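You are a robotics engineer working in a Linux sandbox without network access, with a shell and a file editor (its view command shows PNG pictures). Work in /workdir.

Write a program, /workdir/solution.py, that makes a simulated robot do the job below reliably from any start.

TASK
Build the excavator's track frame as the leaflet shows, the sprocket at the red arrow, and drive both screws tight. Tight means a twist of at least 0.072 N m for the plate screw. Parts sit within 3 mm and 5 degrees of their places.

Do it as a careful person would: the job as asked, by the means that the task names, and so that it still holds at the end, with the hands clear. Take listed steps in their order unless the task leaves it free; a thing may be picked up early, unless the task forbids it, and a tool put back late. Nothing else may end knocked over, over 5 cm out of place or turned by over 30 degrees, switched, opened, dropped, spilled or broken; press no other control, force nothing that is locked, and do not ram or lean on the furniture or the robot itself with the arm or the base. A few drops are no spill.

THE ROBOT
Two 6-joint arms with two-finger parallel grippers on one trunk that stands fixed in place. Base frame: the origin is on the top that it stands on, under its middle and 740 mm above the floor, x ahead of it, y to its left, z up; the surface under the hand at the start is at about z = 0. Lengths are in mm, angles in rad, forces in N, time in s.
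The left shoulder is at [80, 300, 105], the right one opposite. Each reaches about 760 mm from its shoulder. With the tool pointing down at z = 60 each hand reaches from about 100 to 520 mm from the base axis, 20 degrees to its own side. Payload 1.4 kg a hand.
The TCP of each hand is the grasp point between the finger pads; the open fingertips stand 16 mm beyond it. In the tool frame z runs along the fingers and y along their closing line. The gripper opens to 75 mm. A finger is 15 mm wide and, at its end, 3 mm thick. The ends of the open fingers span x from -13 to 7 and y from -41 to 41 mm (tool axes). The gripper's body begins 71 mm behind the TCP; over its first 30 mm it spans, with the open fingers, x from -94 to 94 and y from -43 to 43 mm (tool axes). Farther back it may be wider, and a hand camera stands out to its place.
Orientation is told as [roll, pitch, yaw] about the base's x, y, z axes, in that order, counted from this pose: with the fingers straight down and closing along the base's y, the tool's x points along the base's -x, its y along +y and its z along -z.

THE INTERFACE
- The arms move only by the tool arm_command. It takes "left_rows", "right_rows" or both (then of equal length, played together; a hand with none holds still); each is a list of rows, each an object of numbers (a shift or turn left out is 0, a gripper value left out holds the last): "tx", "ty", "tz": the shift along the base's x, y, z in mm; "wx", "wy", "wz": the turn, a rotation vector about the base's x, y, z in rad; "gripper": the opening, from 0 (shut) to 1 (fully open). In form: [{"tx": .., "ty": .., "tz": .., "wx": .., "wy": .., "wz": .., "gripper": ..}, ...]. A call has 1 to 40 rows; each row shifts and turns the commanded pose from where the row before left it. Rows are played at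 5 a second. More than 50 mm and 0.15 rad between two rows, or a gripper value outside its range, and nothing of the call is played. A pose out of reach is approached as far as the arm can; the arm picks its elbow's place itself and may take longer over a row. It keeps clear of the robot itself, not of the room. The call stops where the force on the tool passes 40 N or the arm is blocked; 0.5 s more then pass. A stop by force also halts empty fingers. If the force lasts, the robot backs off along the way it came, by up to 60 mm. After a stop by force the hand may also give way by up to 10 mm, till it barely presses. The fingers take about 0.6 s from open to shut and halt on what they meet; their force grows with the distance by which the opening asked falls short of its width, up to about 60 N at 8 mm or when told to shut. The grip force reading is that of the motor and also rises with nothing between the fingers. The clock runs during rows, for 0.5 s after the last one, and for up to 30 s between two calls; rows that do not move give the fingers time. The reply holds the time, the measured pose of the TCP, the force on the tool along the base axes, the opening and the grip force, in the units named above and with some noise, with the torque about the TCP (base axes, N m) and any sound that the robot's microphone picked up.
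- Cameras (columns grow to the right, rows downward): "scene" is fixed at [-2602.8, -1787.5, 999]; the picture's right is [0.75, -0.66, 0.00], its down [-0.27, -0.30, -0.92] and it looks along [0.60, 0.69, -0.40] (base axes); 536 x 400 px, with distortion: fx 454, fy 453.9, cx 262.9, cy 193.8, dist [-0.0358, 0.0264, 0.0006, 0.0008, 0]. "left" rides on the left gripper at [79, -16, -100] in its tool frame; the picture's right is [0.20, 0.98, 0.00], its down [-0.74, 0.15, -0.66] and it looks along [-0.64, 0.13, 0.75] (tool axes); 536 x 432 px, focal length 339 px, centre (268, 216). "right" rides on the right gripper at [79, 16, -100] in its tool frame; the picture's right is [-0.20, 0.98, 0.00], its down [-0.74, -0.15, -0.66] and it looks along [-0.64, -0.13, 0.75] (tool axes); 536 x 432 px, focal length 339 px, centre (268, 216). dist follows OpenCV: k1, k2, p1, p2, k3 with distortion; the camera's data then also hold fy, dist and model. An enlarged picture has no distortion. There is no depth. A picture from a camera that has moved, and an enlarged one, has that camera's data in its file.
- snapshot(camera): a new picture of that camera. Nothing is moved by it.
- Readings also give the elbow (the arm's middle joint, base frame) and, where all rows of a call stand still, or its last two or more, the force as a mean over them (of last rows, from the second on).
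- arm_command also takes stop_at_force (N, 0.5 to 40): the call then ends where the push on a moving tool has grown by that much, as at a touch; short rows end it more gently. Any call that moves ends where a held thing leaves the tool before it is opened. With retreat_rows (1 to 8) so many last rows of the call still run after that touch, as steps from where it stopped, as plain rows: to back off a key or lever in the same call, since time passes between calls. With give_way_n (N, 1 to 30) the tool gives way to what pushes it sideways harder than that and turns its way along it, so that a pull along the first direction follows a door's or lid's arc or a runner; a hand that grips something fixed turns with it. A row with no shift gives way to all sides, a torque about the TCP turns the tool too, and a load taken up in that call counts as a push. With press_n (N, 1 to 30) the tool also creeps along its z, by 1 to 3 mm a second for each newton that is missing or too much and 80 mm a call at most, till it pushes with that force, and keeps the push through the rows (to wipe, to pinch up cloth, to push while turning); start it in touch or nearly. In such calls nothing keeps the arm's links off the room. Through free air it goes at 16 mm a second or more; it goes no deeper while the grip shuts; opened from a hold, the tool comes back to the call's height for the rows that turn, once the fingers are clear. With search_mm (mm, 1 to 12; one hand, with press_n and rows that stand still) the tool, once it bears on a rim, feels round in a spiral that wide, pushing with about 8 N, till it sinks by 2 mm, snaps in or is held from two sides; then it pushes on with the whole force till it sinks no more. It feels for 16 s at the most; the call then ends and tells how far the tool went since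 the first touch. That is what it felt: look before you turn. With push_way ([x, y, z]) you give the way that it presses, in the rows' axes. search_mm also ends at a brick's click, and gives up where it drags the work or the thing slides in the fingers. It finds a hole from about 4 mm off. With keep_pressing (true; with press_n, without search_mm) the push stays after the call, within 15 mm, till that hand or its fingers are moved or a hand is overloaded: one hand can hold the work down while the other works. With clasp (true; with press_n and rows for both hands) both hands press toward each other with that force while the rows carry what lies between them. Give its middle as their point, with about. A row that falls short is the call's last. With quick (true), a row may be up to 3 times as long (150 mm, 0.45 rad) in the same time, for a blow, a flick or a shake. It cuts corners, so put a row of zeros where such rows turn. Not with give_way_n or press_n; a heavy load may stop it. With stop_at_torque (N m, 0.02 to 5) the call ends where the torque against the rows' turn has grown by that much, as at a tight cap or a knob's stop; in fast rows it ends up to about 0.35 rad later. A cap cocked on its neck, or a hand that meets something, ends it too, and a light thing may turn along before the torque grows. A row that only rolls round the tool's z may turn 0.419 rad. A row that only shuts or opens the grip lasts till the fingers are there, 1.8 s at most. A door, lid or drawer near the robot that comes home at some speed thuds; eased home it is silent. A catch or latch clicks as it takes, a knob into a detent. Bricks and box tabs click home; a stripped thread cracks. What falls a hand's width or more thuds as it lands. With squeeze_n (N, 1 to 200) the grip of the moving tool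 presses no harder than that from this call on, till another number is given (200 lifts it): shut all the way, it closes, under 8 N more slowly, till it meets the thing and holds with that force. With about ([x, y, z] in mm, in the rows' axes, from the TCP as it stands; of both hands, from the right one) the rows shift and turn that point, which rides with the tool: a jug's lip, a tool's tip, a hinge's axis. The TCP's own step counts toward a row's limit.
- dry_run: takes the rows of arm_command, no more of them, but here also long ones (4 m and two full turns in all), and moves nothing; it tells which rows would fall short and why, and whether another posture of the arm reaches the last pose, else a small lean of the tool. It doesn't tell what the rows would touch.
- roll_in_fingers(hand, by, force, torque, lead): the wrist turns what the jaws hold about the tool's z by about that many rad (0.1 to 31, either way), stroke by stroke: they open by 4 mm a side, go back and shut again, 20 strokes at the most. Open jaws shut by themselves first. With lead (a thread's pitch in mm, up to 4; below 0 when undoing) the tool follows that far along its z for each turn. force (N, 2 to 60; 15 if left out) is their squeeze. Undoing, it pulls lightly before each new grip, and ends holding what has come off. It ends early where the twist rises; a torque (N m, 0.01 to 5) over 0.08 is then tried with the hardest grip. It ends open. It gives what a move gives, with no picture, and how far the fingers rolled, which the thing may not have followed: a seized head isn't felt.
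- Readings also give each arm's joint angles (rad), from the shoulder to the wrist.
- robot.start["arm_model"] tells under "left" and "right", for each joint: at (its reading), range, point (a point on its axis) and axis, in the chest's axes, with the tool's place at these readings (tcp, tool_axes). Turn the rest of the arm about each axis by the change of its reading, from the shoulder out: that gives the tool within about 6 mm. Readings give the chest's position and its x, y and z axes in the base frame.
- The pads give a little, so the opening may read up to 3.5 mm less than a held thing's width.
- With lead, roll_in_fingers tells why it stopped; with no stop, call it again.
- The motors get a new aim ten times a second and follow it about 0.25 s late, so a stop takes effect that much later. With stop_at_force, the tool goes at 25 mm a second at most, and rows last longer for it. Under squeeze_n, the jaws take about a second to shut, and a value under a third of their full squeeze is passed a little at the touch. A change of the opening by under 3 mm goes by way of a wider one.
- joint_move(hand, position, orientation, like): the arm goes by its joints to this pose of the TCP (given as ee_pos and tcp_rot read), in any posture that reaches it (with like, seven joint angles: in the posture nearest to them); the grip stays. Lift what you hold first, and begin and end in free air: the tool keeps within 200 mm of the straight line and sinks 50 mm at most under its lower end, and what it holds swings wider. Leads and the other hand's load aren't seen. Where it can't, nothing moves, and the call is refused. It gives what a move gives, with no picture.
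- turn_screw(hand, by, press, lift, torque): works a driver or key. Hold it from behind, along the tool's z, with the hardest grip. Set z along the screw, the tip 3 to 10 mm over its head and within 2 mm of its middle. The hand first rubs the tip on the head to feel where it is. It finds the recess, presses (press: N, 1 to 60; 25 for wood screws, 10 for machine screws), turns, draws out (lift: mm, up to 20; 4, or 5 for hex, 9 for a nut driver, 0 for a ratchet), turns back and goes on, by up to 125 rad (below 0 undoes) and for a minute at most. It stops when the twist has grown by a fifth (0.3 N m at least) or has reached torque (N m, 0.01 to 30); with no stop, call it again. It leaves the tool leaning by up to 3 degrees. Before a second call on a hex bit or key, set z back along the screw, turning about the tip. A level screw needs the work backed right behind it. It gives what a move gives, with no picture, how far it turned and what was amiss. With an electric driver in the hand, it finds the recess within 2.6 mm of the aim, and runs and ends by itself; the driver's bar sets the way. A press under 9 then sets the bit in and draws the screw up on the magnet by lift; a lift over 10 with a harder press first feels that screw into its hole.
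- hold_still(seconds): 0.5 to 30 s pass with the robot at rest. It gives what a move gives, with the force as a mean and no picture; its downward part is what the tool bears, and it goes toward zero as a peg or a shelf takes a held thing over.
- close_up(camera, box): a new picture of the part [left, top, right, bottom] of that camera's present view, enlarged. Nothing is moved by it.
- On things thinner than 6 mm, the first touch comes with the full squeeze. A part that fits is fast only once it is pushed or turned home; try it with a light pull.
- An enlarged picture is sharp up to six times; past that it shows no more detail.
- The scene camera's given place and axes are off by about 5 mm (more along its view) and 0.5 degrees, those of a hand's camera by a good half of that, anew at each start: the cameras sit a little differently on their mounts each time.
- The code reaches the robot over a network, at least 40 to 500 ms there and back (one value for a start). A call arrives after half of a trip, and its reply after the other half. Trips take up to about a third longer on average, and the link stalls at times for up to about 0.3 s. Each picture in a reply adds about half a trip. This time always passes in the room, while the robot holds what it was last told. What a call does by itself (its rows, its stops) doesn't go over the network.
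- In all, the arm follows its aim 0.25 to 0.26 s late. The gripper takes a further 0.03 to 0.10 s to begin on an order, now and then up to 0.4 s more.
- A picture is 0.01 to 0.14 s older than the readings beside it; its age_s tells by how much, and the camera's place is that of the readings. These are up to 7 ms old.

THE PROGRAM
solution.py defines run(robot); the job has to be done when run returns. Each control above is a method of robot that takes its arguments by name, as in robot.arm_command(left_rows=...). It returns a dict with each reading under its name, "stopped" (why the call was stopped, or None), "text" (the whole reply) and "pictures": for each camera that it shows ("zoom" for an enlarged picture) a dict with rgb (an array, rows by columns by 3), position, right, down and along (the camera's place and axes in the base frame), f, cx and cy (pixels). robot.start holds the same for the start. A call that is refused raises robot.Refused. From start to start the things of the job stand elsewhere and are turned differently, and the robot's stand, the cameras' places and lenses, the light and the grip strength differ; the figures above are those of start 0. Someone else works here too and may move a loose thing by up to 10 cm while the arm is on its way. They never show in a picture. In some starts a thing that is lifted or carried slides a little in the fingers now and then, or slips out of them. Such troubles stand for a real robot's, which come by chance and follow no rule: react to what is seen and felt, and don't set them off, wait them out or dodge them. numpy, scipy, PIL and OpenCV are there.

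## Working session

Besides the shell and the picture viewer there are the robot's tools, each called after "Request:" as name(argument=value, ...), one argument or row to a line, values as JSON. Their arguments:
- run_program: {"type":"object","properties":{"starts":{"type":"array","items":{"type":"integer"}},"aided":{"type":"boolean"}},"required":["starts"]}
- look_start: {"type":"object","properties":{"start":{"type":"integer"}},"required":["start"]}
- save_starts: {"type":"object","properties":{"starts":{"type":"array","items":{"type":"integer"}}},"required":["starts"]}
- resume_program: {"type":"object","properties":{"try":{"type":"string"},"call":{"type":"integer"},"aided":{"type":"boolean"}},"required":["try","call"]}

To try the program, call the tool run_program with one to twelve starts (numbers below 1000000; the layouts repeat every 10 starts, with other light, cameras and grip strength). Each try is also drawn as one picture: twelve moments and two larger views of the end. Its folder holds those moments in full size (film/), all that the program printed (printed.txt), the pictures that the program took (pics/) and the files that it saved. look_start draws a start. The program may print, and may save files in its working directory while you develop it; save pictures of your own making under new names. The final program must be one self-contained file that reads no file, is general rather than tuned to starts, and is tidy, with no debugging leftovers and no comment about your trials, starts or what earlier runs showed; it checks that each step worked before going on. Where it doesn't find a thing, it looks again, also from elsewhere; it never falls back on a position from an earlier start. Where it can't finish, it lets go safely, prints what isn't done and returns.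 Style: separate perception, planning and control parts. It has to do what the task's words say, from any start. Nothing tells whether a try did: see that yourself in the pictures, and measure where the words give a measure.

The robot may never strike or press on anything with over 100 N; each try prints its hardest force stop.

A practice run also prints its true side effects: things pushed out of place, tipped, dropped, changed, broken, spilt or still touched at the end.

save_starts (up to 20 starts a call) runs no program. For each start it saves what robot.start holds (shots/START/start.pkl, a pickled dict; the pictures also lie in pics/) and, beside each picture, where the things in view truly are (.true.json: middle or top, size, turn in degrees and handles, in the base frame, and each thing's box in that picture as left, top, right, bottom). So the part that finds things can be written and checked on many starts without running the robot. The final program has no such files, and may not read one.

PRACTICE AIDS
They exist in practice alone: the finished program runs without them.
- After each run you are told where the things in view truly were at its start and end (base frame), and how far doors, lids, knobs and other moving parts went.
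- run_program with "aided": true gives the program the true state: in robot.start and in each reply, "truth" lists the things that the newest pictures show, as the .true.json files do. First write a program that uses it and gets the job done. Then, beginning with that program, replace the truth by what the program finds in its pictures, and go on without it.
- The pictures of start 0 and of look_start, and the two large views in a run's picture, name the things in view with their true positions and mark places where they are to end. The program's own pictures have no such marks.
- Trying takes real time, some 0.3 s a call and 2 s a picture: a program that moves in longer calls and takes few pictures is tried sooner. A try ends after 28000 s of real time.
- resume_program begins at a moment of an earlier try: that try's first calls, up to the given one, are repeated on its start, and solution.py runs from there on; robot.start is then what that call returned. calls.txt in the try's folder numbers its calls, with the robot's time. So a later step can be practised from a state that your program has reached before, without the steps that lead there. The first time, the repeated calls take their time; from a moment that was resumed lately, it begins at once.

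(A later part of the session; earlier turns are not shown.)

```bash
cd /workdir/dev; cat ../src/i_job.py | tail -n +331
```

```text
    def slide_on(self, hand, put, seat):
        """Slides the part in the hand down its pin."""
        def aim(level):
            return poised(hand.load, put.tool, apply(frame.pose, (*seat.at, level)), frame.pose[:3, 2])

        frame = self.bench.frame
        hand.go(aim(seat.pin_top + 14), 8, 1.5)
        self.measure(hand, frame, self.measure_load(hand))
        hand.go(aim(seat.pin_top + 3), 8, 0.6)
        for _ in range(5):
            hand.go(aim(seat.entry + 3), 4, 0.5)
            self.measure(hand, frame, self.measure_load(hand))
            hand.settle(aim(seat.entry + 2))
            if hand.lower(aim(seat.entry - 5), 1.5, within=0.7) < 1:
                break
        else:
            raise Setback(f"the {seat.shape.name} doesn't go over its pin")
        hand.lower(aim(seat.level + 0.5), 5.0)
        self.last_place = hand.carried[:3, 3]
        hand.open(release_opening(seat.shape))
        hand.rise(55, 8)

    def is_seated(self, hand, seat):
        """Looks whether a part is down on that seat; one that is stuck on the pin counts as loose."""
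        bench, frame = self.bench, self.bench.frame
        point = apply(frame.pose, (*seat.at, seat.level + 14))
        bench.forget(point)
        for _ in self.stations(hand, point):
            close = hand.look(point, 2 * seat.shape.radius + 50)
            self.measure(hand, frame, close)
            others = [(other.shape, frame.pose @ other.pose) for other in bench.filled if other.at != seat.at]
            fit = fit_on_pin(close, seat.shape, frame.pose @ seat.pose, (0, 4, 8, 13, 18, 23), others)
            if fit.good:
                hand.rise()
                stuck = apply(inverse(frame.pose), fit.pose[:3, 3])[2] > seat.level + 4
                bench.loose += [Thing(seat.shape, fit.pose)] * int(stuck)
                return not stuck
        return False

    def lift_plate(self):
        """Lifts the side plate with a hand that can also lay it on; returns that hand."""
        bench, plate = self.bench, self.bench.plate
        seat = levelled(bench.frame.pose, POST_TOP)
        for hand in self.hands:
            if hand not in self.ready:
                self.prepare(hand)
            self.make_ready(hand, PLATE_OPENING)
            hold = plan_plate_hold(hand.arm, plate.pose, seat, self.columns(hand, plate=False))
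            if hold is not None:
                break
        else:
            raise Setback("no arm can both lift the side plate and lay it on")
        self.hand = hand
        self.travel(hand, above(hand.arm, plate.pose @ hold), PLATE_OPENING)
        for height in (28, 10):
            hand.go(shifted(plate.pose @ hold, (height + 2) * UP), 10, 0.6)
            self.measure(hand, plate)
        if hand.lower(plate.pose @ hold) > 2.5:
            raise Setback("something is in the way at the side plate")
        held = inverse(hand.tool) @ plate.pose
        hand.grip(60)
        hand.load = Thing(PLATE, held)
        if not hand.holds:
            raise Setback("the fingers missed the side plate")
        bench.plate, bench.rest = None, plate.pose if bench.rest is None else bench.rest
        hand.rise(stride=6)
        return hand

    def put_plate_back(self, hand):
        """Lays the side plate in the hand on its rest again."""
        bench = self.bench
        bench.plate, tool = None, bench.rest @ inverse(hand.load.pose)
        self.travel(hand, above(hand.arm, tool))
        hand.go(shifted(tool, 10 * UP), 8, 1.0)
        hand.lower(tool)
        hand.open(PLATE_OPENING)
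        bench.plate = Thing(PLATE, bench.rest)
        hand.rise()

    def lay_plate(self):
        """Lays the side plate over all pins, arrow over arrow; the frame is sighted past it, from both sides if there is room."""
        def aim(level, aside=0.0):
            return frame.pose @ pose((0, aside, level)) @ inverse(hand.load.pose)

        def roomy(aside):
            grasp = judge_grasp(hand.arm, aim(48, aside), PLATE_WIDTH, columns, 50)
            balls = grasp and arm_balls(hand.arm, grasp.postures[1], PLATE_WIDTH, load_balls(PLATE, hand.load.pose))
            return grasp and clearance(balls, columns) > 6 and keeps_clear(hand.arm, grasp.postures)

        frame, hand = self.bench.frame, self.lift_plate()
        frame.pose, columns = levelled(frame.pose, 0.0), self.columns(hand)
        sides = [next(filter(roomy, side * np.array([75, 60, 45, 36, 28])), None) for side in (-1, 1)]
        sides = list(filter(None, sides)) or [0.0]
        self.travel(hand, above(hand.arm, aim(48, sides[0])))
        for _ in range(3):
            hand.rise(48)
            seen = []
            for aside in sides:
                hand.line(aim(48, aside), 15)
                hand.rest()
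                self.measure_plate_in_hand(hand)
                with suppress(Setback):
                    self.measure(hand, frame)
                    seen.append(frame.pose)
            if not seen:
                raise Setback("the track frame isn't seen past the side plate")
            frame.pose = nudged(seen[0], difference(seen[-1], seen[0]) / 2)
            hand.line(aim(44), 10)
            for _ in range(3):
                hand.go(aim(AXLE_TOP + 3), 4, 0.4)
                if hand.lower(aim(POST_TOP), 1.5, within=0.7) < 2:
                    return self.release_plate(hand)
        raise Setback("the side plate doesn't go over the pins")

    def measure_plate_in_hand(self, hand):
        view = hand.look()
        guess = search(view, PLATE, hand.carried, 12, np.radians(np.arange(-4, 5)))[0]
        fit = refine([view], PLATE, guess, [3] * 3 + [0.04] * 3)
        if not fit.good:
            raise Setback("the side plate isn't seen between the fingers")
        hand.load.pose = inverse(view.tool) @ fit.pose

    def release_plate(self, hand):
        bench = self.bench
        bench.plate = Thing(PLATE, hand.carried)
        hand.open(PLATE_OPENING)
        hand.rise(stride=8)
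        self.measure(hand, bench.plate)
        off = difference(bench.plate.pose, bench.frame.pose @ pose(POST_TOP * UP))
        if off[2] > 3.5 or norm(off[:2]) > 3:
            raise Setback("the side plate isn't down on the posts")
        bench.plate_on = True

    def set_screw(self, post):
        """Sets a screw into its post, unless one that slipped has landed there."""
        point = apply(self.bench.plate.pose, (*post, -2))
        if not (self.let_go_near(point) and self.stands_in_hole(self.hand, post)):
            self.insert_screw(*self.fetch(SCREW, point), post)
            if not self.stands_in_hole(self.hand, post):
                raise Setback("the screw doesn't stand in its hole")

    def insert_screw(self, hand, put, post):
        """Feels for the plate with the screw in the hand, then sinks it through the hole."""
        def aim(height, aside=0.0):
            return poised(hand.load, put.tool, apply(plate.pose, (post[0], post[1] + aside, PLATE_THICKNESS + height)))

        def height_of(point):
            return apply(inverse(plate.pose), point)[2] - PLATE_THICKNESS

        plate = self.bench.plate
        hand.go(aim(8, -6), 8, 1.0)
        self.measure(hand, plate, self.measure_load(hand))
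        if not judge_grasp(hand.arm, aim(0), SCREW_OPENING, self.columns(hand, apply(plate.pose, (*post, 0))), 55):
            raise Setback("the screw sits too crooked between the fingers")
        hand.line(aim(3, -6), 8)
        if not hand.touch_down(12):
            raise Setback("the screw doesn't meet the plate")
        view = self.measure_load(hand)
        self.measure(hand, plate, view)
        foot = hand.carried[:3, 3]
        distance = norm(foot - view.eye) * height_of(view.eye) / (height_of(view.eye) - height_of(foot))
        hand.load.pose = inverse(hand.tool) @ at_distance(hand.carried, view.eye, distance)
        for _ in range(10):
            hand.play([-2.5 * SINK])
            hand.line(aim(2.5), 3)
            self.measure(hand, plate, self.measure_load(hand, keep_depth=True))
            hand.settle(aim(1.5), 0.5)
            hand.play([SINK * (height_of(hand.carried[:3, 3]) + 2.5) / 4] * 4)
            hand.play([SINK])
            if height_of(hand.carried[:3, 3]) < -1.5:
                hand.lower(aim(SCREW_TRAVEL - SCREW_LENGTH), 2.0, 3.0)
                held, jutting = hand.load.pose, lowest_corner(hand.tool) - hand.carried[2, 3]
                self.measure_load(hand, [(PLATE, plate.pose)], keep_depth=True)
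                if height_of(hand.carried[:3, 3]) < -np.clip(jutting / 2, 1.5, 3):
                    break
                hand.load.pose = held
                hand.play([-2.5 * SINK] * 2)
        else:
            raise Setback("the screw doesn't go into its hole")
        self.last_place = hand.carried[:3, 3]
        hand.open(SCREW_OPENING)
        hand.line(shifted(hand.tool, 6 * UP), 3)

    def stands_in_hole(self, hand, post):
        """Looks whether a screw stands in that post, and notes how high."""
        for _ in self.stations(hand, apply(self.bench.plate.pose, (*post, PLATE_THICKNESS))):
            gap = self.gap_under_head(hand, post, (SCREW_TRAVEL, 7, 9))
            if gap is not None:
                hand.rise()
                self.bench.screwed[post] = gap
                return True
        return False

    def gap_under_head(self, hand, post, guesses):
        """Measures the plate and how high a screw's head stands over it; None where the screw isn't seen."""
        plate = self.bench.plate
        close = hand.look(apply(plate.pose, (*post, PLATE_THICKNESS + guesses[0])), 40)
        self.measure(hand, plate, close)
        home = plate.pose @ pose((*post, PLATE_THICKNESS - SCREW_LENGTH))
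        fit = fit_on_pin(close, SCREW, home, guesses, [(PLATE, plate.pose)])
        return float(fit.pose[2, 3] - home[2, 3]) if fit.good else None

    def drive_screw(self, post):
        """Turns a screw in with the fingertips, stroke by stroke, until twice in a row its twist stops the hand."""
        def over_post(height):
            return apply(plate.pose, (*post, PLATE_THICKNESS + height))

        def grip_height():
            return max(bench.screwed[post] - 0.5, 1.0)

        bench, plate = self.bench, self.bench.plate
        for hand in self.ready:
            self.make_ready(hand, SCREW_OPENING)
            first, last = plan_stroke(hand.arm, over_post(1), self.columns(hand, over_post(1)))
            if first - last > 0.5:
                break
        else:
            raise Setback("no hand has room to turn the screw")
        self.hand, rotation, stops = hand, hand_rotation(first), 0
        self.travel(hand, above(hand.arm, tips_at(over_post(0), rotation)), SCREW_OPENING)
        hand.go(tips_at(over_post(14), rotation), 10, 1.5)
        self.measure(hand, plate)
        for _ in range(int(60 / (first - last)) + 6):
            hand.go(tips_at(over_post(grip_height() + 1), rotation), 3, 1.5)
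            gap = self.gap_under_head(hand, post, [bench.screwed[post]])
            bench.screwed[post] = bench.screwed[post] if gap is None else gap
            if stops >= 2 and bench.screwed[post] < 1:
                return hand.rise()
            hand.settle(tips_at(over_post(grip_height()), rotation), 0.7)
            if hand.push > 5:
                hand.play([-SINK])
            hand.grip(42)
            if hand.opening < 5:
                raise Setback("the fingers missed the screw's head")
            stopped = hand.twirl(over_post(grip_height()), first, last, 0.05 if stops else 0.14, stop_at_torque=0.1)
            stops = stops + 1 if stopped else 0
            reached = first - 1.6 + wrap(hand_yaw(hand.tool) - first + 1.6)
            bench.screwed[post] = max(0.0, bench.screwed[post] - SCREW_PITCH * (first - reached) / (2 * np.pi))
            hand.open(SCREW_OPENING)
            hand.play([-3 * SINK])
            hand.twirl(over_post(grip_height() + 3), reached, first)
        raise Setback("the screw doesn't get tight")


def run(robot):
    undone = Builder(robot).build()
    print("Not done: " + "; ".join(undone) + "." if undone else "The track frame is built and both screws are tight.")
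```

```bash
cd /workdir/dev; cat ../src/h_bench.py
```

```text
from g_hand import *
# ======================================================================================================
# Control: getting about over the bench and keeping track of what stands on it
# ======================================================================================================


class Bench:
    """What is known of the things on the table."""

    def __init__(self):
        self.frame = self.plate = self.rest = None
        self.loose, self.filled, self.screwed, self.plate_on = [], [], {}, False
        self.map, self.accounted, self.missed, self.mistaken = TableMap(), [], [], []
        self.clutter = np.zeros((0, 4))

    @property
    def sheets(self):
        return [sheet for sheet in (self.frame, self.plate) if sheet]

    def lacking(self):
        """The shapes of which too few are known."""
        needed = [seat.shape for seat in SEATS if seat not in self.filled] + [SCREW] * (len(POSTS) - len(self.screwed))
        known = [thing.shape for thing in self.loose]
        return [shape for shape in PARTS if known.count(shape) < needed.count(shape)]

    def fill(self, seat):
        self.filled.append(seat)
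        self.frame.shape = Frame(self.filled)

    def note(self, sheet, place):
        """Notes where the frame or the plate lies; once the plate is on, the frame goes with it."""
        sheet.pose = place
        if self.plate_on:
            self.frame.pose = levelled(place, 0.0)

    def forget(self, point):
        """Takes the loose part at that point off the list."""
        self.loose = [thing for thing in self.loose if norm((thing.middle - point)[:2]) > 8]

    def enter(self, thing):
        """Lists a loose part in place of those that it overlaps, unless one of them was seen better."""
        rivals = [other for other in self.loose
                  if norm((thing.middle - other.middle)[:2]) < 4 + max(thing.shape.radius, other.shape.radius)]
        if all(thing.evidence > other.evidence for other in rivals):
            self.loose = [other for other in self.loose if other not in rivals] + [thing]

    def miss(self, thing):
        """Notes that a part wasn't found from close by; the second time, what was taken for it is ruled out."""
        if any(norm(thing.middle - point) < 8 for point in self.missed):
            self.mistaken.append(thing.hull)
        self.missed.append(thing.middle)

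    def doubt(self):
        """Has everything on the table looked at afresh in the next search."""
        self.mistaken.clear()
        for thing in self.loose:
            thing.evidence = 0.0

    def remap(self):
        self.accounted += [thing.hull for thing in self.loose + self.sheets]
        self.clutter = self.map.clutter(self.accounted)

    def columns(self, without=None, plate=True):
        """All that stands on the table as upright columns, except for the one at the given point."""
        columns = [thing.column for thing in self.loose]
        if self.frame:
            columns += [(*apply(self.frame.pose, (pin.x, pin.y, 0))[:2], pin.radius, pin.top + 1) for pin in self.frame.shape.solids]
            columns += [(*apply(self.frame.pose, (*post, 0))[:2], SCREW.radius, 42) for post in self.screwed]
            columns += [(x, y, 4, SHEET) for x, y, _ in apply(self.frame.pose, sheet_rim(10) * (0.97, 0.86, 1))]
        if self.plate and plate:
            columns += [(x, y, 10, z + PLATE_THICKNESS) for x, y, z in apply(self.plate.pose, sheet_rim(12) * (0.93, 0.64, 1))]
        if self.rest is not None:
            columns += [(*apply(self.rest, (x, 0, 0))[:2], 21, REST_LEVEL) for x in range(-45, 46, 15)]
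        columns = np.reshape(columns, (-1, 4))
        if without is not None:
            columns = columns[np.linalg.norm(columns[:, :2] - without[:2], axis=1) > 3]
        return np.vstack([columns, self.clutter, MAST])

    def free_spots(self, radius):
        """Points of the bare table that have this much room around them."""
        roomy = morph(self.map.bare, cv2.MORPH_ERODE, 2 * radius / MAP_CELL)
        points, columns = MAP[::6, ::6][roomy[::6, ::6]], self.columns()
        gaps = np.hypot(points[:, :1] - columns[:, 0], points[:, 1:2] - columns[:, 1]) - columns[:, 2]
        return points[gaps.min(1) > radius]


class Scout:
    """Takes the arms from place to place, calibrates them and finds things."""

    def __init__(self, robot):
        self.hands = [Hand(robot, "right"), Hand(robot, "left")]
        self.bench = Bench()
        self.colours = {}

    @property
    def ready(self):
        """The hands that have been calibrated."""
        return [hand for hand in self.hands if hand in self.colours]

    def columns(self, hand, without=None, plate=True):
        """What is in this hand's way while the other one is parked."""
        other = self.hands[hand is self.hands[0]].arm
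        balls = arm_balls(other, PARKED, 0)[-len(BODY_BALLS) - len(LINK_BALLS):]
        arm = balls[:, [0, 1, 3, 2]] + np.outer(balls[:, 3], (0, 0, 0, 1))
        return np.vstack([self.bench.columns(without, plate), arm] + [ARM_BASE + (*each.arm.base, 0) for each in self.hands])

    def unfold(self):
        for hand in self.hands:
            hand.swing([np.r_[hand.q[0], FOLDED[1:]], PARKED], 0)

    def park(self, but=None):
        for hand in self.hands:
            if hand is not but and np.abs(hand.q - PARKED).max() > 0.1:
                self.swing(hand, PARKED)

    def make_ready(self, hand, opening):
        """Parks the other arm and sets the fingers, as the robot judges a move by how both stand now."""
        self.park(but=hand)
        if not hand.load and abs(hand.opening - opening) > 2:
            hand.open(opening)

    def travel(self, hand, q, opening=None):
        self.park(but=hand)
        self.swing(hand, q, opening)

    def swing(self, hand, q, opening=None):
        if q is None:
            raise Setback(f"the {hand.side} arm doesn't reach there")
        load = load_balls(hand.load.shape, hand.load.pose) if hand.load else ()
        opening = None if hand.load else opening
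        ways = plan_ways(hand.arm, hand.q, q, max(hand.opening, opening or 0), self.columns(hand), load)
        way = next(filter(hand.would_pass, ways), None)
        if way is None:
            raise Setback(f"the {hand.side} arm has no free way")
        hand.swing(way, opening)

    def look_from(self, hand, q, point=None, width=None):
        self.travel(hand, q, 0)
        hand.rest()
        return hand.look(point, width)

    def overlook(self, hand, q, sharply=False):
        """A picture from high above, and the hulls of the robot in it."""
        self.travel(hand, q, 0)
        hand.rest()
        return hand.look_sharply() if sharply else hand.look(), robot_hulls([(each.arm, each.q) for each in self.hands])

    def prepare(self, hand):
        """Shows a hand the table and calibrates its arm by the arms' feet, the frame and the side plate."""
        bench, sightings, unmeasured = self.bench, [], []
        pictures = [self.overlook(hand, q) for q in NEAR_OVERLOOKS]
        colour = TableColour([view for view, _ in pictures])
        for view, _ in pictures:
            sightings += self.landmarks(view, colour, unmeasured)
        for q in FAR_OVERLOOKS:
            if not (bench.frame and (bench.plate or bench.rest is not None)):
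                pictures.append(self.overlook(hand, q))
                sightings += self.landmarks(pictures[-1][0], colour, unmeasured)
        learn(hand.arm, sightings, unmeasured)
        for view, hulls in pictures:
            view.update()
            bench.map.add(Overview(view, colour, hulls))
        bench.remap()
        for sheet, count in zip(bench.sheets[bench.plate_on:], (8, 5) if unmeasured else (5, 5)):
            points = [apply(sheet.pose, (x, 0, 5)) for x in (0, -50, 50, 20, -20)]
            views = plan_views(hand.arm, points, self.columns(hand), 35)
            for q, point in most_telling(hand.arm, views, working_postures(hand.arm), count):
                with suppress(Setback):
                    view = self.look_from(hand, q, point, 240)
                    fit = fit_sheet_freely(view, sheet.shape, sheet.pose)
                    if fit.share > 0.7:
                        sightings.append(Sighting(view, sheet, fit))
            learn(hand.arm, sightings, unmeasured)
        bench.remap()
        self.colours[hand] = colour

    def landmarks(self, view, colour, unmeasured):
        """The sightings in a picture from above; sheets that are found for the first time join the unmeasured."""
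        bench, sightings = self.bench, []
        for shape, fit in find_sheets(view, colour) if not bench.filled else []:
            name, level = ("frame", 0.0) if shape is FRAME else ("plate", REST_LEVEL)
            if getattr(bench, name) is None:
                setattr(bench, name, Thing(shape, levelled(fit.pose, level)))
                unmeasured.append(getattr(bench, name))
            if norm(difference(fit.pose, getattr(bench, name).pose) * (1, 1, 0, 0, 0, 300)) < 90:
                sightings.append(Sighting(view, getattr(bench, name), fit))
        for thing in [Thing(ARM_FOOT, pose(hand.arm.base)) for hand in self.hands] + bench.sheets[-1:] * bool(bench.filled):
            if len(view.outline(thing.shape, thing.pose)[0]) > 30:
                fit = fit_sheet_freely(view, thing.shape, thing.pose)
                if fit.share > 0.85 and fit.count > 30:
                    sightings.append(Sighting(view, thing, fit))
        return sightings

    def scan(self, hand, q):
        """Brings what is known of the loose parts up to date with what is seen from there."""
        bench = self.bench
        view, hulls = self.overlook(hand, q, sharply=True)
        overview = Overview(view, self.colours[hand], hulls)
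        bench.map.add(overview)
        scale = view.eye[2] / view.f
        sheets = [sheet.hull for sheet in bench.sheets]
        odd, clear = overview.odd_pixels(sheets), overview.open_to_view() & ~covered(view, sheets, 3 / scale)
        for thing in list(bench.loose):
            there = covered(view, [thing.hull])
            if there.any() and clear[there].all() and view.in_picture(view.pixels(thing.hull)).all() and not odd[there].any():
                bench.loose.remove(thing)
        odd &= ~covered(view, [thing.hull for thing in bench.loose if thing.evidence > 0.7] + bench.mistaken, 6 / scale)
        while spot := thickest_spot(view, odd):
            pixel, patch = spot
            odd_point = view.on_level(pixel, 10)
            thing = None
            if min(each.arm.radius(odd_point) for each in self.hands) < REACH:
                close = hand.look(odd_point, 100)
                thing = identify(close, overview.colour, close.pixels(odd_point), 8 + 0.6 * scale * patch.sum() ** 0.5, sheets)
            if thing:
                bench.enter(thing)
                explained = covered(view, [thing.hull], 6 / scale)
                patch = explained if (explained & patch).any() else patch
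            odd &= ~patch

    def take_stock(self, shapes, near=None):
        """Looks over the table until all parts of these shapes that are still needed are known, beginning near that point."""
        def distance(hand, q):
            return 0 if near is None else norm((hand.arm.real_at(q)[:3, 3] - near)[:2])

        for hand in sorted(self.hands, key=lambda hand: near is not None and (hand not in self.ready, hand.arm.radius(near))):
            for overlooks in (NEAR_OVERLOOKS[::-1], FAR_OVERLOOKS[::-1]):
                for q in sorted(overlooks, key=lambda q: distance(hand, q)):
                    if set(shapes) & set(self.bench.lacking()):
                        if hand not in self.ready:
                            self.prepare(hand)
                        self.scan(hand, q)
        self.bench.remap()

    def looks_at(self, hand, point, distance):
        """Pictures of that point from about that far, each from another side."""
        views = plan_views(hand.arm, [point], self.columns(hand), 25, (distance, 0.75 * distance))
        for q, _ in views[:3] + views[3::7]:
            with suppress(Setback):
                if keeps_clear(hand.arm, [q]):
                    yield self.look_from(hand, q)

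    def stations(self, hand, point):
        """Has the hand see a point from where it is, if that is over it, and then from two other sides."""
        if norm((hand.tool[:3, 3] - point)[:2]) < 40:
            yield
        hand.rise()
        yield from itertools.islice(self.looks_at(hand, point, 170), 2)

    def find_again(self, hand, sheet):
        """Measures where the frame or the plate lies after it may have been moved."""
        level = sheet.pose[2, 3]
        for view in itertools.islice(self.looks_at(hand, sheet.pose[:3, 3], 320), 4):
            guess = search(view, sheet.shape, levelled(sheet.pose, level), 115, np.radians(np.arange(-40, 41, 2.5)), level=True)[0]
            fits = [fit_sheet_freely(view, sheet.shape, guess)]
            fits += [fit for shape, fit in find_sheets(view, self.colours[hand]) if shape.name == sheet.shape.name]
            fit = max(fits, key=lambda fit: fit.share * fit.count)
            if fit.share > 0.65 and fit.count > 60:
                return self.bench.note(sheet, fit.pose if sheet.shape is PLATE else levelled(fit.pose, 0.0))
        raise Setback(f"the {sheet.shape.name} isn't to be seen")
```

```bash
cd /workdir/dev; cat ../src/g_hand.py
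```

```text
from f_plan import *
# ======================================================================================================
# Control: one hand
# ======================================================================================================

ROW_KEYS = ("tx", "ty", "tz", "wx", "wy", "wz")
STILL = np.zeros(6)
SINK = np.array([0.0, 0.0, -1.0, 0.0, 0.0, 0.0])


class Setback(Exception):
    """A step did not work out; the weight tells how much that speaks against trying again."""

    def __init__(self, complaint, weight=1):
        super().__init__(complaint)
        self.weight = weight


def as_rows(steps):
    return [dict(zip(ROW_KEYS, map(float, step))) for step in steps]


def in_limits(steps):
    """The steps, each split evenly into rows that the robot accepts."""
    counts = [int(max(norm(step[:3]) / 49, norm(step[3:]) / 0.149)) + 1 for step in steps]
    return [step / count for step, count in zip(steps, counts) for _ in range(count)]


def steps_between(poses):
    return [difference(b, a) for a, b in zip(poses, poses[1:])]


def thinned(items, count):
    """At most so many of the items, evenly spread and ending with the last."""
    return items[::-1][::(len(items) - 1) // count + 1][::-1]


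class Hand:
    """Moves one arm in the room's true coordinates, and takes its pictures.

    load is the thing between its fingers, with its pose in the tool's frame.
    """

    def __init__(self, robot, side):
        self.robot, self.side = robot, side
        self.arm = ArmModel(robot.start, side, self.leeway)
        self.focal = robot.start["pictures"][side]["f"]
        self.load = None
        self.take(robot.start)
        self.arm.mount = camera_mount(View(robot.start["pictures"][side], self.arm, self.q, self.opening))

    def take(self, reply):
        self.q = read_joints(reply, self.side)
        self.read = read_tool(reply, self.side)
        self.opening = reply[self.side + "_opening"]
        self.push = reply[self.side + "_contact_force"][2]
        self.twist = reply[self.side + "_torque"][2]

    @property
    def tool(self):
        return self.arm.real(self.arm.posture(self.q), self.read)

    @property
    def point(self):
        """The point of the tool that is steered: the foot of its load, else its fingertips."""
        return self.load.pose[:3, 3] if self.load else FINGERTIP

    @property
    def carried(self):
        """The load's pose in the room."""
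        return self.tool @ self.load.pose

    @property
    def holds(self):
        """Whether the fingers are as far apart as their load asks."""
        if not self.load:
            return False
        shape = self.load.shape
        return abs(self.opening - PLATE_WIDTH) < 5 if shape is PLATE else 2 < self.opening < 2 * shape.radius + 5

    def play(self, steps, opening=None, **options):
        """Plays rows of shifts and turns; returns whether the stop on torque that was asked for came."""
        rows = as_rows(in_limits(steps))
        if opening is not None:
            rows[0]["gripper"] = float(np.clip(opening / FULL_OPENING, 0, 1))
        for first in range(0, len(rows), 40):
            try:
                reply = self.robot.arm_command(**{self.side + "_rows": rows[first:first + 40]}, **options)
            except self.robot.Refused as refusal:
                raise Setback(f"the {self.side} arm refused a move: {refusal}") from refusal
            self.take(reply)
            if reply["stopped"] and "stop_at_torque" in options and "torque" in reply["stopped"]:
                return True
            if reply["stopped"]:
                raise Setback(f"the {self.side} arm stopped: {reply['stopped']}")
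        return False

    def readings_along(self, way):
        """The tool's readings, a row apart, on the way through these joint readings with all joints moving evenly."""
        readings = [self.read]
        for start, goal in zip([self.q] + way, way):
            steps = np.array(steps_between([self.arm.forward(q)[0] for q in np.linspace(start, goal, 9)]))
            longest = np.maximum(np.linalg.norm(steps[:, :3], axis=1) / 40, np.linalg.norm(steps[:, 3:], axis=1) / 0.12)
            readings += [self.arm.forward(q)[0] for q in np.linspace(start, goal, int(8 * longest.max()) + 2)[1:]]
        return readings

    def short_of(self, readings):
        """For each of these readings of the tool, whether the robot would fall short of it when it takes them in turn."""
        try:
            reply = self.robot.dry_run(**{self.side + "_rows": as_rows(steps_between([self.read] + readings))})
        except self.robot.Refused:
            return np.ones(len(readings), bool)
        listed = re.search(r"fall short: row ([\d, ]+)", reply["text"])
        return np.isin(1 + np.arange(len(readings)), [int(row) for row in re.findall(r"\d+", listed[1] if listed else "")])

    def would_pass(self, way):
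        """Whether the robot, which keeps its arms off its own body, would go through these joint readings."""
        return not self.short_of(thinned(self.readings_along(way)[1:], 40)).any()

    def leeway(self, high, low):
        """The most of LEEWAYS by which the robot lets the tool stray between these joint readings; 0 if it won't go there."""
        lead_in = self.readings_along([np.r_[q[0], TUCKED[1:5], q[5]] for q in (self.q, high)] + [high])
        top, bottom = self.arm.forward(high)[0], shifted(self.arm.forward(low)[0], -2 * UP)
        line = [top, nudged(top, difference(bottom, top) / 2), bottom]
        rings = [[shifted(middle, radius * heading(angle)) for middle in middles for angle in np.radians([0, 90, 180, 270])]
                 for radius, middles in zip(LEEWAYS[1:], (line[::-1], line))]
        short = self.short_of(thinned(lead_in[1:], 13) + line + rings[0] + rings[1])[-27:]
        return max((room for room, count in zip(LEEWAYS, (3, 15, 27)) if not short[:count].any()), default=0.0)

    def swing(self, way, opening=None):
        self.play(steps_between(self.readings_along(way)) + [STILL] * 2, opening)
        if np.abs(self.q - way[-1]).max() > 0.15:
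            raise Setback(f"the {self.side} arm fell short of its goal")

    def reading_for(self, tool, near=None):
        q = self.arm.solve(tool, self.q if near is None else near, margin=-0.1)
        return self.arm.reading(self.arm.posture(self.q if q is None else q), tool)

    def line(self, tool, stride=20.0):
        """Goes to a pose in a straight line, by stride mm a row."""
        whole = difference(self.reading_for(tool), self.read)
        count = int(max(norm(whole[:3]) / stride, norm(whole[3:]) / min(0.12, 0.01 * stride))) + 1
        self.play([whole / count] * count)

    def rise(self, level=TRAVEL_LEVEL, stride=10.0):
        """Lifts the fingertips straight up to that level."""
        if apply(self.tool, FINGERTIP)[2] < level - 3:
            self.line(raised_to(self.tool, level), stride)

    def draw_out(self, height):
        """Lifts by that much in short steps, steering by the readings so as not to wedge the load in its hole."""
        target = shifted(self.read, height * UP)
        for _ in range(int(height)):
            step = 0.7 * difference(target, self.read)
            if step[2] < 1:
                break
            self.play([np.r_[np.clip(step[:2], -1.5, 1.5), 2.0, step[3:]]])

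    def twirl(self, point, first, last, step=0.14, opening=None, **options):
        """Turns the upright hand, with its fingertips at that point, from one yaw to another."""
        readings, q = [], self.q
        for yaw in np.linspace(first, last, int(abs(last - first) / step) + 2):
            tool = tips_at(point, hand_rotation(yaw))
            solved = self.arm.solve(tool, q, margin=-0.1)
            q = q if solved is None else solved
            readings.append(self.arm.reading(self.arm.posture(q), tool))
        return self.play(steps_between(readings), opening, **options)

    def miss(self, tool):
        """How far the steered point is from where that pose has it."""
        return apply(tool, self.point) - apply(self.tool, self.point)

    def settle(self, tool, within=0.4, tries=8):
        """Works against friction and sag until the steered point is where that pose has it."""
        target, asked = self.reading_for(tool), self.read
        for _ in range(tries):
            step, off = difference(target, self.read), norm(self.miss(tool))
            if off < within and norm(step[3:]) < 0.008 * max(1.0, within):
                break
            if off + norm((asked - self.read)[:3, 3]) > 16:
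                raise Setback(f"the {self.side} arm is held back")
            step *= 0.8 if off > 2 else 0.6
            asked = nudged(asked, step)
            self.play([step])

    def go(self, tool, stride, within):
        self.line(tool, stride)
        self.settle(tool, within)

    def lower(self, tool, stride=3.0, lean=6.0, within=2.0):
        """Sinks straight down to a pose in short steps, steering by the readings and pausing where it has strayed.

        It gives up once lean mm of commanded way have brought it no deeper or it bears hard, and takes that push back.
        Returns the height that is left.
        """
        target, pushed, pauses = self.reading_for(tool), 0.0, 12
        while (left := -self.miss(tool)[2]) > 0.4:
            if pushed > lean or self.push > 22:
                self.play([-0.7 * max(pushed, 3.0) * SINK])
                break
            pausing = pauses > 0 and norm(self.miss(tool)[:2]) > within
            step = 0.7 * difference(target, self.read)
            step[:2] = np.clip(step[:2], -1.5, 1.5)
            step[2] = 0.0 if pausing else -min(max(0.8 * left, 0.8), stride)
            self.play([step])
            sunk = max(0.0, left + self.miss(tool)[2])
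            pushed, pauses = max(0.0, pushed - step[2] - 1.3 * sunk), pauses - pausing
        return left

    def touch_down(self, way):
        """Sinks by a millimetre at a time, for at most that way, until the hand bears lightly on something."""
        pushed = 0.0
        for _ in range(way):
            before = self.read[2, 3]
            self.play([SINK])
            pushed = max(0.0, pushed + 1 - 1.3 * (before - self.read[2, 3]))
            if pushed > 3.5 or pushed > 1.5 and self.push > 6:
                return True
        return False

    def grip(self, squeeze):
        self.play([STILL], 0, squeeze_n=squeeze)

    def open(self, opening):
        self.load = None
        self.play([STILL], opening)

    def rest(self):
        self.take(self.robot.hold_still(seconds=0.5))

    def enlarged(self, low, high):
        return self.robot.close_up(camera=self.side, box=[float(n) for n in (*low, *high)])["pictures"]["zoom"]

    def view_of(self, picture):
        view = View(picture, self.arm, self.q, self.opening)
        self.read = view.reading
        return view

    def look(self, point=None, width=None):
        """A picture; given a point of the room, one that shows about width mm around it."""
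        local = None if point is None else apply(inverse(self.tool @ self.arm.camera_on_tool), point)
        zoom = 1 if point is None else min(6.0, PICTURE_SIZE[1] * local[2] / self.focal / width)
        if zoom < 1.05:
            return self.view_of(self.robot.snapshot(camera=self.side)["pictures"][self.side])
        half = PICTURE_SIZE / zoom / 2
        middle = np.clip(local[:2] / local[2] * self.focal + PICTURE_SIZE / 2, half, PICTURE_SIZE - half)
        return self.view_of(self.enlarged(middle - half, middle + half))

    def look_sharply(self):
        """The camera's whole view in twice the detail."""
        half = PICTURE_SIZE / 2
        tiles = [[self.enlarged(half * (x, y), half * (x + 1, y + 1)) for x in (0, 1)] for y in (0, 1)]
        return self.view_of(dict(tiles[0][0], rgb=np.vstack([np.hstack([tile["rgb"] for tile in row]) for row in tiles])))
```

```bash
cd /workdir/dev; cat ../src/f_plan.py
```

```text
from e_scene import *
# ======================================================================================================
# Planning: room for the arm, its ways, its grasps and the places to look from
# ======================================================================================================

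TRAVEL_LEVEL = 75.0
ROOMY, REACH = 35.0, 680.0
BEST_MERIT, FAIR_MERIT, POOR_MERIT, LEAST_MERIT = 21.0, 6.0, -8.0, -22.0
TILT_COST, RELAY_COST = 14.0, 5.0
LEEWAYS = (1.0, 6.0, 12.0)
TILTS = (0, 0.15, -0.15, 0.3, -0.3, 0.45, -0.45, 0.6, -0.6, 0.75)
TILTS_AT_FALLEN = (0.7, 0.6, 0.8)
COARSE_TILTS = (0, 0.3, -0.3, 0.6, -0.6)
ROLLS = (0.3, -0.3, 0.45, -0.45)
SIDES = np.radians(np.arange(-120, 121, 15))
PLATE_OPENING, SCREW_OPENING = 72.0, 17.0
FOLDED = np.array([0.0, -0.3, 1.5, 1.48, np.pi / 2, 0.0])
TUCKED = np.array([0.0, -0.36, 2.19, 1.31, np.pi / 2, 0.0])
PARKED = FOLDED + (-0.8, 0, 0, 0, 0, 0)
NEAR_OVERLOOKS = [np.array([azimuth, -0.3, 1.5, 1.48, 0.965, 1.9]) for azimuth in (-1.6, -1.05, -0.5, 0.05, 0.55, 1.0)]
FAR_OVERLOOKS = ([np.array([azimuth, -0.3, 1.5, 1.1, 0.965, 1.9]) for azimuth in (0.3, -0.3, -0.9)]
                 + [np.array([azimuth, -0.3, 1.5, 1.48, 2.18, -1.9]) for azimuth in (-0.9, -0.3, 0.3)])
MAST = [(0, 0, 50, 105)] + [(0.35 * (130 - top), 0, 26, top) for top in range(160, 640, 60)]
ARM_BASE = np.array([(0, 0, 45, 130)] + [(0, y, 41, 55) for y in np.linspace(-62, 62, 9)])
FINGER_BALLS = np.array([(-3.5, 1.7, 14, 2), (3, 1.7, 14, 2), (-13, 2.3, 6, 2.5), (-4, 2.3, 6, 2.5), (3, 2.3, 6, 2.5),
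                         (-20, 4, -8, 4), (-8, 4, -8, 4), (2, 4, -8, 4), (-24, 8, -24, 9), (-3, 8, -24, 9),
                         (-32, 12, -42, 13), (-7, 12, -42, 13)] + [(x, 12, -62, 14) for x in (-7, -29, -50, -71)])
BODY_BALLS = np.array([(x, y, -81, 16) for x in (-6, -28, -50, -72) for y in (-30, 0, 30)]
                      + [(-68, 0, -100, 20), (-43, 0, -110, 33), (-43, 0, -140, 33), (-43, 0, -170, 36),
                         (10, 5, -125, 14), (35, 9, -121, 14), (60, 13, -117, 14), (85, 16, -110, 20)], float)
LINK_BALLS = [(1, 0.6, 32), (2, 0, 40), (2, 0.25, 32), (2, 0.5, 32), (2, 0.75, 32), (3, 0, 40), (4, 0, 38)]


def finger_balls(opening):
    return np.vstack([(FINGER_BALLS + (0, opening / 2, 0, 0)) * (1, side, 1, 1) for side in (-1, 1)])


def placed_balls(place, balls):
    return np.column_stack([apply(place, balls[:, :3]), balls[:, 3]])


def balls_at(points, radius):
    return np.column_stack([points, np.full(len(points), radius)])


def arm_balls(arm, q, opening, load=()):
    """Balls (x, y, z, radius) that fill the fingers, the load (given in the tool's frame), the hand and the arm."""
    reading, points, _ = arm.forward(q + arm.errors[arm.OFFSET])
    base = arm.base_error()
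    body = BODY_BALLS * (1, np.sign(arm.given_mount[1, 3]), 1, 1)
    hand = np.vstack([finger_balls(opening), np.reshape(load, (-1, 4)), body])
    links = [(*apply(base, points[i] + part * (points[i + 1] - points[i])), radius) for i, part, radius in LINK_BALLS]
    return np.vstack([placed_balls(base @ reading, hand), links])


def load_balls(shape, held):
    """Balls that fill what the hand holds, in the tool's frame."""
    if shape is PLATE:
        return balls_at(apply(held, sheet_rim(25) + 2 * UP), 3.0)
    return [(*apply(held, UP * shape.height / 2), min(np.hypot(shape.radius, shape.height / 2), 20))]


def robot_hulls(postures):
    """Convex sets of points that cover the mast and, for each (arm, q), that arm up to its wrist."""
    cube = Convex.box(*[(-40, 40)] * 3).corners
    hulls = [Cylinder(58, 0, 110).hull] + [Cylinder(34, top - 65, top, x, y).hull for x, y, _, top in MAST[1:6]]
    for arm, q in postures:
        joints = arm.forward(q)[1]
        hulls += [Convex.box((-44, 44), (-110, 110), (0, 8)).corners + arm.base, Cylinder(48, 0, 140).hull + arm.base,
                  np.vstack([cube + joints[1], cube + joints[2]])]
    return hulls


def gap_to(balls, columns):
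    """The least gap between the balls and upright columns (x, y, radius, top), up to 80 mm."""
    low, high = balls[:, :2].min(0) - 200, balls[:, :2].max(0) + 200
    columns = columns[np.all((columns[:, :2] > low) & (columns[:, :2] < high), axis=1)]
    across = np.hypot(balls[:, :1] - columns[:, 0], balls[:, 1:2] - columns[:, 1]) - columns[:, 2]
    above = balls[:, 2:3] - columns[:, 3]
    gaps = np.where((across > 0) & (above > 0), np.hypot(across, above), np.maximum(across, above)) - balls[:, 3:]
    return float(gaps.min(initial=80))


def clearance(balls, columns):
    """The least gap between the balls and the columns or, behind the fingers, the table."""
    large = balls[balls[:, 3] > 12]
    return float((large[:, 2] - large[:, 3]).min(initial=gap_to(balls, columns)))


def gap_to_upper_arm(arm, q, load):
    """The least gap between the load (balls in the tool's frame) and the arm that carries it, up to 80 mm."""
    tool, joints, _ = arm.forward(q)
    balls = placed_balls(tool, np.reshape(load, (-1, 4)))
    distances = np.linalg.norm(balls[:, None, :3] - np.linspace(joints[1], joints[2], 12), axis=2)
    return float((distances - balls[:, 3:] - 45).min(initial=80))


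def body_columns(arm):
    """The mast and the place of the other arm."""
    return np.array(MAST + [(arm.base[0], -arm.base[1], 115, 400)])


def leeway(arm, postures):
    """How far (mm) the tool may stray before the robot stops it for its own body's sake; it is asked where that is near."""
    for q in postures:
        balls = arm_balls(arm, q, 0)
        if arm.radius(balls[0]) < 270 or gap_to(balls, body_columns(arm)) < 45:
            return arm.leeway(postures[0], postures[-1])
    return LEEWAYS[-1]


def keeps_clear(arm, postures):
    return leeway(arm, postures) >= LEEWAYS[1]


def plan_ways(arm, start, goal, opening, columns, load=()):
    """Lists of joint readings that lead to the goal clear of the columns: the plain and roomy ones first."""
    def room(q):
        """The fingers' place and the arm's gap to other things."""
        balls = arm_balls(arm, q, opening, load)
        gaps = clearance(balls, columns), gap_to_upper_arm(arm, q, load), (balls[:, 2] - balls[:, 3]).min() - 15
        return *balls[0, :3], min(gaps)

    def drawn(q, posture, part):
        return q + part * (posture - q) * (0, 1, 1, 1, 1, 0)

    ways = [[], [drawn((start + goal) / 2, FOLDED, 0.4)]]
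    ways += [[drawn(start, posture, part), drawn(goal, posture, part)]
             for posture, part in ((FOLDED, 0.25), (FOLDED, 0.5), (FOLDED, 1), (TUCKED, 0.5), (TUCKED, 1))]
    ways += [[drawn(q, posture, part) for q in (start, np.r_[azimuth, goal[1:5], roll], goal)]
             for posture, part in ((FOLDED, 0.4), (FOLDED, 1), (TUCKED, 1))
             for azimuth, roll in ((start[0], goal[5]), (goal[0], start[5]), (start[0], 0), (goal[0], 0))]
    ways += [[drawn(start, first, 1), drawn(q, first, 1), drawn(q, second, 1), drawn(goal, second, 1)]
             for first, second, end in ((FOLDED, TUCKED, goal), (TUCKED, FOLDED, start)) for q in (end, np.r_[1.0, end[1:]])]
    ends, cramped = np.array([room(start), room(goal)]), []
    for way in (way + [goal] for way in ways):
        rooms = np.array([room(q) for a, b in zip([start] + way, way)
                          for q in np.linspace(a, b, int(np.abs(b - a).max() / 0.06) + 3)[1:-1]])
        from_ends = np.linalg.norm(rooms[:, None, :3] - ends[:, :3], axis=2)
        wanted = (ends[:, 3] - 0.3 * np.abs(ends[:, 3]) + 0.15 * from_ends).min(1, initial=ROOMY)
        if (spare := ((rooms[:, 3] - wanted) / (np.abs(wanted) + 10)).min()) > 0:
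            yield way
        elif rooms[:, 3].min() > ends[:, 3].min(initial=6) - 4:
            cramped.append((spare, way))
    yield from (way for _, way in sorted(cramped, key=lambda item: -item[0]))


@dataclass
class Grasp:
    """A pose and opening of the tool at a thing, the joint readings above and at it, its gap to others, and its merit."""
    tool: np.ndarray
    opening: float
    postures: list
    gap: float
    merit: float


def tips_at(point, rotation):
    return pose(np.asarray(point) - rotation @ FINGERTIP, rotation)


def lowest_corner(tool):
    """The level of the fingers' lowest corner."""
    return apply(tool, [(5, 0, 16), (-5.5, 0, 16), (-15, 0, 6)])[:, 2].min()


def raised_to(tool, level):
    """The tool's pose straight above, with the fingertips at that level."""
    return shifted(tool, (level - apply(tool, FINGERTIP)[2]) * UP)


def above(arm, tool):
    """The joint readings straight above that pose, at the travel level or as near to it as the arm reaches."""
    postures = (arm.solve(raised_to(tool, TRAVEL_LEVEL - less)) for less in range(0, 35, 4))
    return next((q for q in postures if q is not None), None)


def judge_grasp(arm, tool, opening, columns, lift=TRAVEL_LEVEL):
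    """The grasp with its merit, or None where the arm can't come straight down to it from the lift level."""
    low = arm.solve(tool)
    high = None if low is None else arm.solve(raised_to(tool, lift), low)
    if high is None:
        return None
    gap = min(clearance(arm_balls(arm, low + part * (high - low), opening), columns) for part in (0, 0.3, 1))
    slack = min(np.minimum(q - arm.low, arm.high - q).min() for q in (low, high))
    merit = (2 * min(gap, 6) + 0.5 * min(gap, 15) - TILT_COST * (np.pi - lean_of(tool)) - 1.2 * abs(low[5])
             + 10 * min(slack, 0.15) - 12 * sum(np.abs(low - q).max() < 0.3 for q in arm.failed))
    return Grasp(tool, opening, [high, low], gap, merit) if gap > -3 else None


def best_of(options):
    return max(filter(None, options), key=lambda option: option.merit, default=None)


def best_grasp(arm, grasps):
    """The best of these grasps once the leeway that the robot leaves them is counted in, or None."""
    best = None
    for grasp in sorted(filter(None, grasps), key=lambda grasp: -grasp.merit):
        if best and best.merit >= grasp.merit:
            break
        if room := leeway(arm, grasp.postures):
            grasp.merit -= np.interp(room, LEEWAYS, (35, 7, 0))
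            best = best_of([best, grasp])
    return best


def plan_grasp(arm, point, tilt, opening, columns, roll=0.0):
    """The best grasp at that tilt and sideways roll with the fingertips at that point, or None."""
    tools = [tips_at(point, hand_rotation(arm.azimuth(point) + side, tilt, roll)) for side in SIDES]
    return best_grasp(arm, [judge_grasp(arm, tool, opening, columns) for tool in tools])


def pick_opening(shape):
    return shape.grip_width + 14


def release_opening(shape):
    return shape.grip_width + 8


def upright_angles(held):
    """The tilt and the roll of the hand at which a part that it holds so stands upright."""
    return np.arctan2(-held[:2, 2], -held[2, 2])


def grip_pose(thing, rotation):
    """Where the tool, turned so, takes hold of a standing or a fallen part."""
    shape = thing.shape
    if not thing.lies:
        return tips_at(apply(thing.pose, UP * shape.grip_level), rotation)
    centre = apply(thing.pose, UP * (13.4 if shape is SCREW else shape.height / 2))
    tool = pose(centre - rotation @ (-2.0 * rotation[2, 0], 0, 13), rotation)
    return shifted(tool, max(0.0, 0.8 - lowest_corner(tool)) * UP)


def top_heading(part):
    """The direction in which the top of a fallen part points."""
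    return float(np.arctan2(part[1, 2], part[0, 2]))


def plan_pick(arm, thing, tilt, columns):
    """The best grasp that picks a part up, or None; at a fallen part a positive tilt swings the tips toward its foot."""
    opening = pick_opening(thing.shape)
    if not thing.lies:
        return plan_grasp(arm, apply(thing.pose, UP * thing.shape.grip_level), tilt, opening, columns)
    rotations = hand_rotation(top_heading(thing.pose), -tilt), hand_rotation(top_heading(thing.pose) + np.pi, tilt)
    return best_grasp(arm, [judge_grasp(arm, grip_pose(thing, rotation), opening, columns) for rotation in rotations])


def plan_put(arm, load, foot, columns, lean=0.0):
    """The best grasp that sets the load with its foot at that point, upright to within lean, or None."""
    angles = upright_angles(load.pose)
    tilt, roll = angles - np.clip(angles, -lean, lean)
    if abs(tilt) > 0.85:
        return None
    return plan_grasp(arm, foot + load.shape.grip_level * UP, tilt, release_opening(load.shape), columns, roll)


def rating(*merits):
    """The merit of several grasps in a row, in which the worst counts most."""
    return (min(merits) + float(np.mean(merits))) / 2


@dataclass
class Transfer:
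    """How an arm takes a part from one place to another."""
    pick: Grasp
    put: Grasp

    @property
    def merit(self):
        return rating(self.pick.merit, self.put.merit)


def plan_transfer(arm, thing, foot, columns_there, columns_here, lean=0.0):
    """How the arm picks the part up and sets it with its foot at that point, upright to within lean; or None."""
    best = None
    for tilt in TILTS_AT_FALLEN if thing.lies else TILTS:
        if best and best.merit > BEST_MERIT - TILT_COST * abs(tilt):
            break
        pick = plan_pick(arm, thing, tilt, columns_there)
        put = pick and plan_put(arm, Thing(thing.shape, inverse(pick.tool) @ thing.pose), foot, columns_here, lean)
        best = best_of([best, put and Transfer(pick, put)])
    return best


def plan_slanted(arm, thing, spots, columns):
    """How the arm, with its hand also leaning sideways, takes a slim standing part to one of these spots; or None."""
    shape, picks = thing.shape, []
    for side, tilt, roll in itertools.product(SIDES, TILTS, ROLLS):
        rotation = hand_rotation(arm.azimuth(thing.middle) + side, tilt, roll)
        tool = tips_at(apply(thing.pose, UP * (shape.grip_level + 5)) + 3 * rotation[:, 2], rotation)
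        picks.append(judge_grasp(arm, tool, pick_opening(shape), columns))
    pick = best_grasp(arm, picks)
    puts = (plan_put(arm, Thing(shape, inverse(pick.tool) @ thing.pose), spot, columns) for spot in spots)
    put = pick and best_of(itertools.islice(filter(None, puts), 4))
    return put and Transfer(pick, put)


def plan_turning(arm, thing, spot, columns):
    """How the arm lays a fallen part at that spot, turned so that it can be stood up from there; or None."""
    picks = list(filter(None, (plan_pick(arm, thing, tilt, columns) for tilt in COARSE_TILTS)))
    best = None
    for angle in np.radians(np.arange(0, 360, 30)) if picks else ():
        move = shifted(turned_about(thing.middle, turn(UP * angle)), (spot - thing.middle) * (1, 1, 0))
        onward = plan_pick(arm, Thing(thing.shape, move @ thing.pose), TILTS_AT_FALLEN[0], columns)
        for pick in picks if onward else ():
            if put := best_grasp(arm, [judge_grasp(arm, move @ pick.tool, release_opening(thing.shape), columns)]):
                put.merit = min(put.merit, onward.merit)
                best = best_of([best, Transfer(pick, put)])
    return best


def shoving_ways(thing, columns):
    """The best few free shifts over the table that bring a part to where it has clearly more room."""
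    def room(way):
        return sum(gap_to(balls_at([foot + way + level * UP], 0.0), columns) for level in (5, 100))

    def tightest(way):
        return gap_to(balls_at(np.linspace(foot, foot + way, 8) + 5 * UP, thing.column[2]), columns)

    foot = thing.middle * (1, 1, 0)
    ways = [length * heading(angle) for length in (35, 60) for angle in np.radians(np.arange(0, 360, 15))]
    return sorted((way for way in ways if tightest(way) > min(3, tightest(0) - 1) and room(way) > room(0) + 15), key=room)[-14:]


def plan_shove(arm, thing, columns):
    """How the arm's fingertips push a part over the table to where it has more room, or None."""
    radius, shoves = thing.column[2], []
    for way, side, tilt in itertools.product(shoving_ways(thing, columns), SIDES, COARSE_TILTS):
        tool = tips_at((*thing.middle[:2], 4.5), hand_rotation(arm.azimuth(thing.middle) + side, tilt))
        for back in np.arange(radius, radius + 24, 1.5):
            behind = shifted(tool, -back * unit(way))
            if gap_to(placed_balls(behind, finger_balls(radius)), np.array([thing.column])) > 3:
                ends = [judge_grasp(arm, shifted(behind, part * way), radius, columns) for part in (0, 1.1)]
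                if all(ends):
                    ends[0].merit += 0.1 * norm(way) - 0.6 * (back - radius)
                    shoves.append(Transfer(*ends))
                break
    shoves.sort(key=lambda shove: -shove.merit)
    return next((shove for shove in shoves if all(keeps_clear(arm, end.postures) for end in (shove.pick, shove.put))), None)


def plan_plate_hold(arm, plate, seat, columns):
    """The tool's pose on the side plate in which the arm can both lift it and lay it on its seat, or None."""
    options = []
    for along, end, tilt in itertools.product((0, -46, 46), (0, np.pi), (0, 0.15, -0.15, 0.3, -0.3)):
        edges = apply(plate, [(along, side * PLATE_WIDTH / 2, 0) for side in (-1, 1)])
        tips = (*edges.mean(0)[:2], max(edges[:, 2].min() - 2, 1) + 5 * abs(tilt))
        hold = inverse(plate) @ tips_at(tips, hand_rotation(yaw_of(plate) + end, tilt))
        pair = [judge_grasp(arm, place @ hold, PLATE_OPENING, columns, place[2, 3] + 30) for place in (plate, seat)]
        if all(pair):
            options.append((sum(grasp.merit for grasp in pair) - 0.4 * abs(along), hold, pair))
    options.sort(key=lambda option: -option[0])
    return next((hold for _, hold, pair in options if all(keeps_clear(arm, grasp.postures) for grasp in pair)), None)


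def plan_stroke(arm, point, columns):
    """The first and the last yaw of the longest clockwise turn of the upright hand about this point, up to 3.3 rad."""
    def free(yaw):
        grasp = judge_grasp(arm, tips_at(point, hand_rotation(yaw)), SCREW_OPENING, columns, point[2] + 18)
        return bool(grasp) and grasp.gap > -1 and keeps_clear(arm, grasp.postures)

    yaws = arm.azimuth(point) + 0.15 * np.arange(13, -14, -1)
    longest = max((list(run) for is_free, run in itertools.groupby(yaws, free) if is_free), key=len, default=[0.0])
    spare = max(0, len(longest) - 22) // 2
    return longest[spare], longest[-1 - spare]


def aimed_at(arm, point, rotation, distance, rise=0.3):
    """The tool's pose that has the point at that distance, in the part of the picture that the fingers leave free."""
    camera = pose(rotation=rotation) @ arm.mount
    return pose(point - camera[:3, 3] - distance * unit(camera[:3, 2] - rise * camera[:3, 1]), rotation)


def plan_views(arm, points, columns, margin, distances=(170, 230, 320), lowest=TRAVEL_LEVEL):
    """Joint readings from which the camera looks at one of the points with room to spare, from many sides."""
    views = []
    turns = itertools.product(np.radians([0, -35, 35, -70, 70, -105, 105]), (0, 0.25, 0.5, -0.3), (0, -0.45, 0.45))
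    for index, ((yaw, tilt, roll), distance) in enumerate(itertools.product(turns, distances)):
        point = points[index % len(points)]
        tool = aimed_at(arm, point, hand_rotation(arm.azimuth(point) + yaw, tilt, roll), distance)
        q = arm.solve(tool, margin=0.06) if apply(tool, FINGERTIP)[2] > lowest else None
        if q is not None and clearance(arm_balls(arm, q, 0), columns) > margin:
            eye = apply(tool, arm.mount[:3, 3])
            if clearance(balls_at(np.linspace(point, eye, 12)[3:], 20.0), columns) > -10:
                views.append((q, point))
    return views


def most_telling(arm, views, work, count):
    """The few of these (q, point) views of one thing that best pin the tool down in the working postures."""
    size = len(arm.errors)

    def lesson(q, point):
        tool = arm.real_at(q)
        distance = norm(apply(tool, arm.mount[:3, 3]) - point)
        rows = np.hstack([arm.sensitivity(arm.posture(q), tool, point), -np.eye(6)[:, [0, 1, 5]]])
        rows /= np.r_[[0.003 * distance] * 3, [0.005] * 3][:, None]
        return rows.T @ rows

    def concern(q):
        tool = arm.real_at(q)
        rows = arm.sensitivity(arm.posture(q), tool, tool[:3, 3])[2:5] * np.array([[1], [150], [150]])
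        return np.pad(rows.T @ rows, (0, 3))

    lessons, concerns = [lesson(*view) for view in views], sum(concern(q) for q in work)
    certainty, chosen = np.pad(arm.certainty, (0, 3)) + 1e-6 * np.eye(size + 3), []
    left = set(range(len(views)))
    while left and len(chosen) < count:
        best = min(left, key=lambda i: np.trace(np.linalg.solve(certainty + lessons[i], concerns)))
        left.remove(best)
        if keeps_clear(arm, [views[best][0]]):
            certainty = certainty + lessons[best]
            chosen.append(views[best])
    return sorted(chosen, key=lambda view: view[0][5])


def working_postures(arm):
    """A spread of the postures in which the arm picks things up."""
    tools = [tips_at(arm.base + radius * heading(azimuth) + 10 * UP, hand_rotation(azimuth + yaw, tilt))
             for azimuth in arm.sense * np.array([-0.6, 0.3, 1.2])
             for radius, tilt in ((170, 0), (300, 0), (420, 0), (500, 0.35)) for yaw in (-1, 0, 1)]
    return [q for q in map(arm.solve, tools) if q is not None]
```

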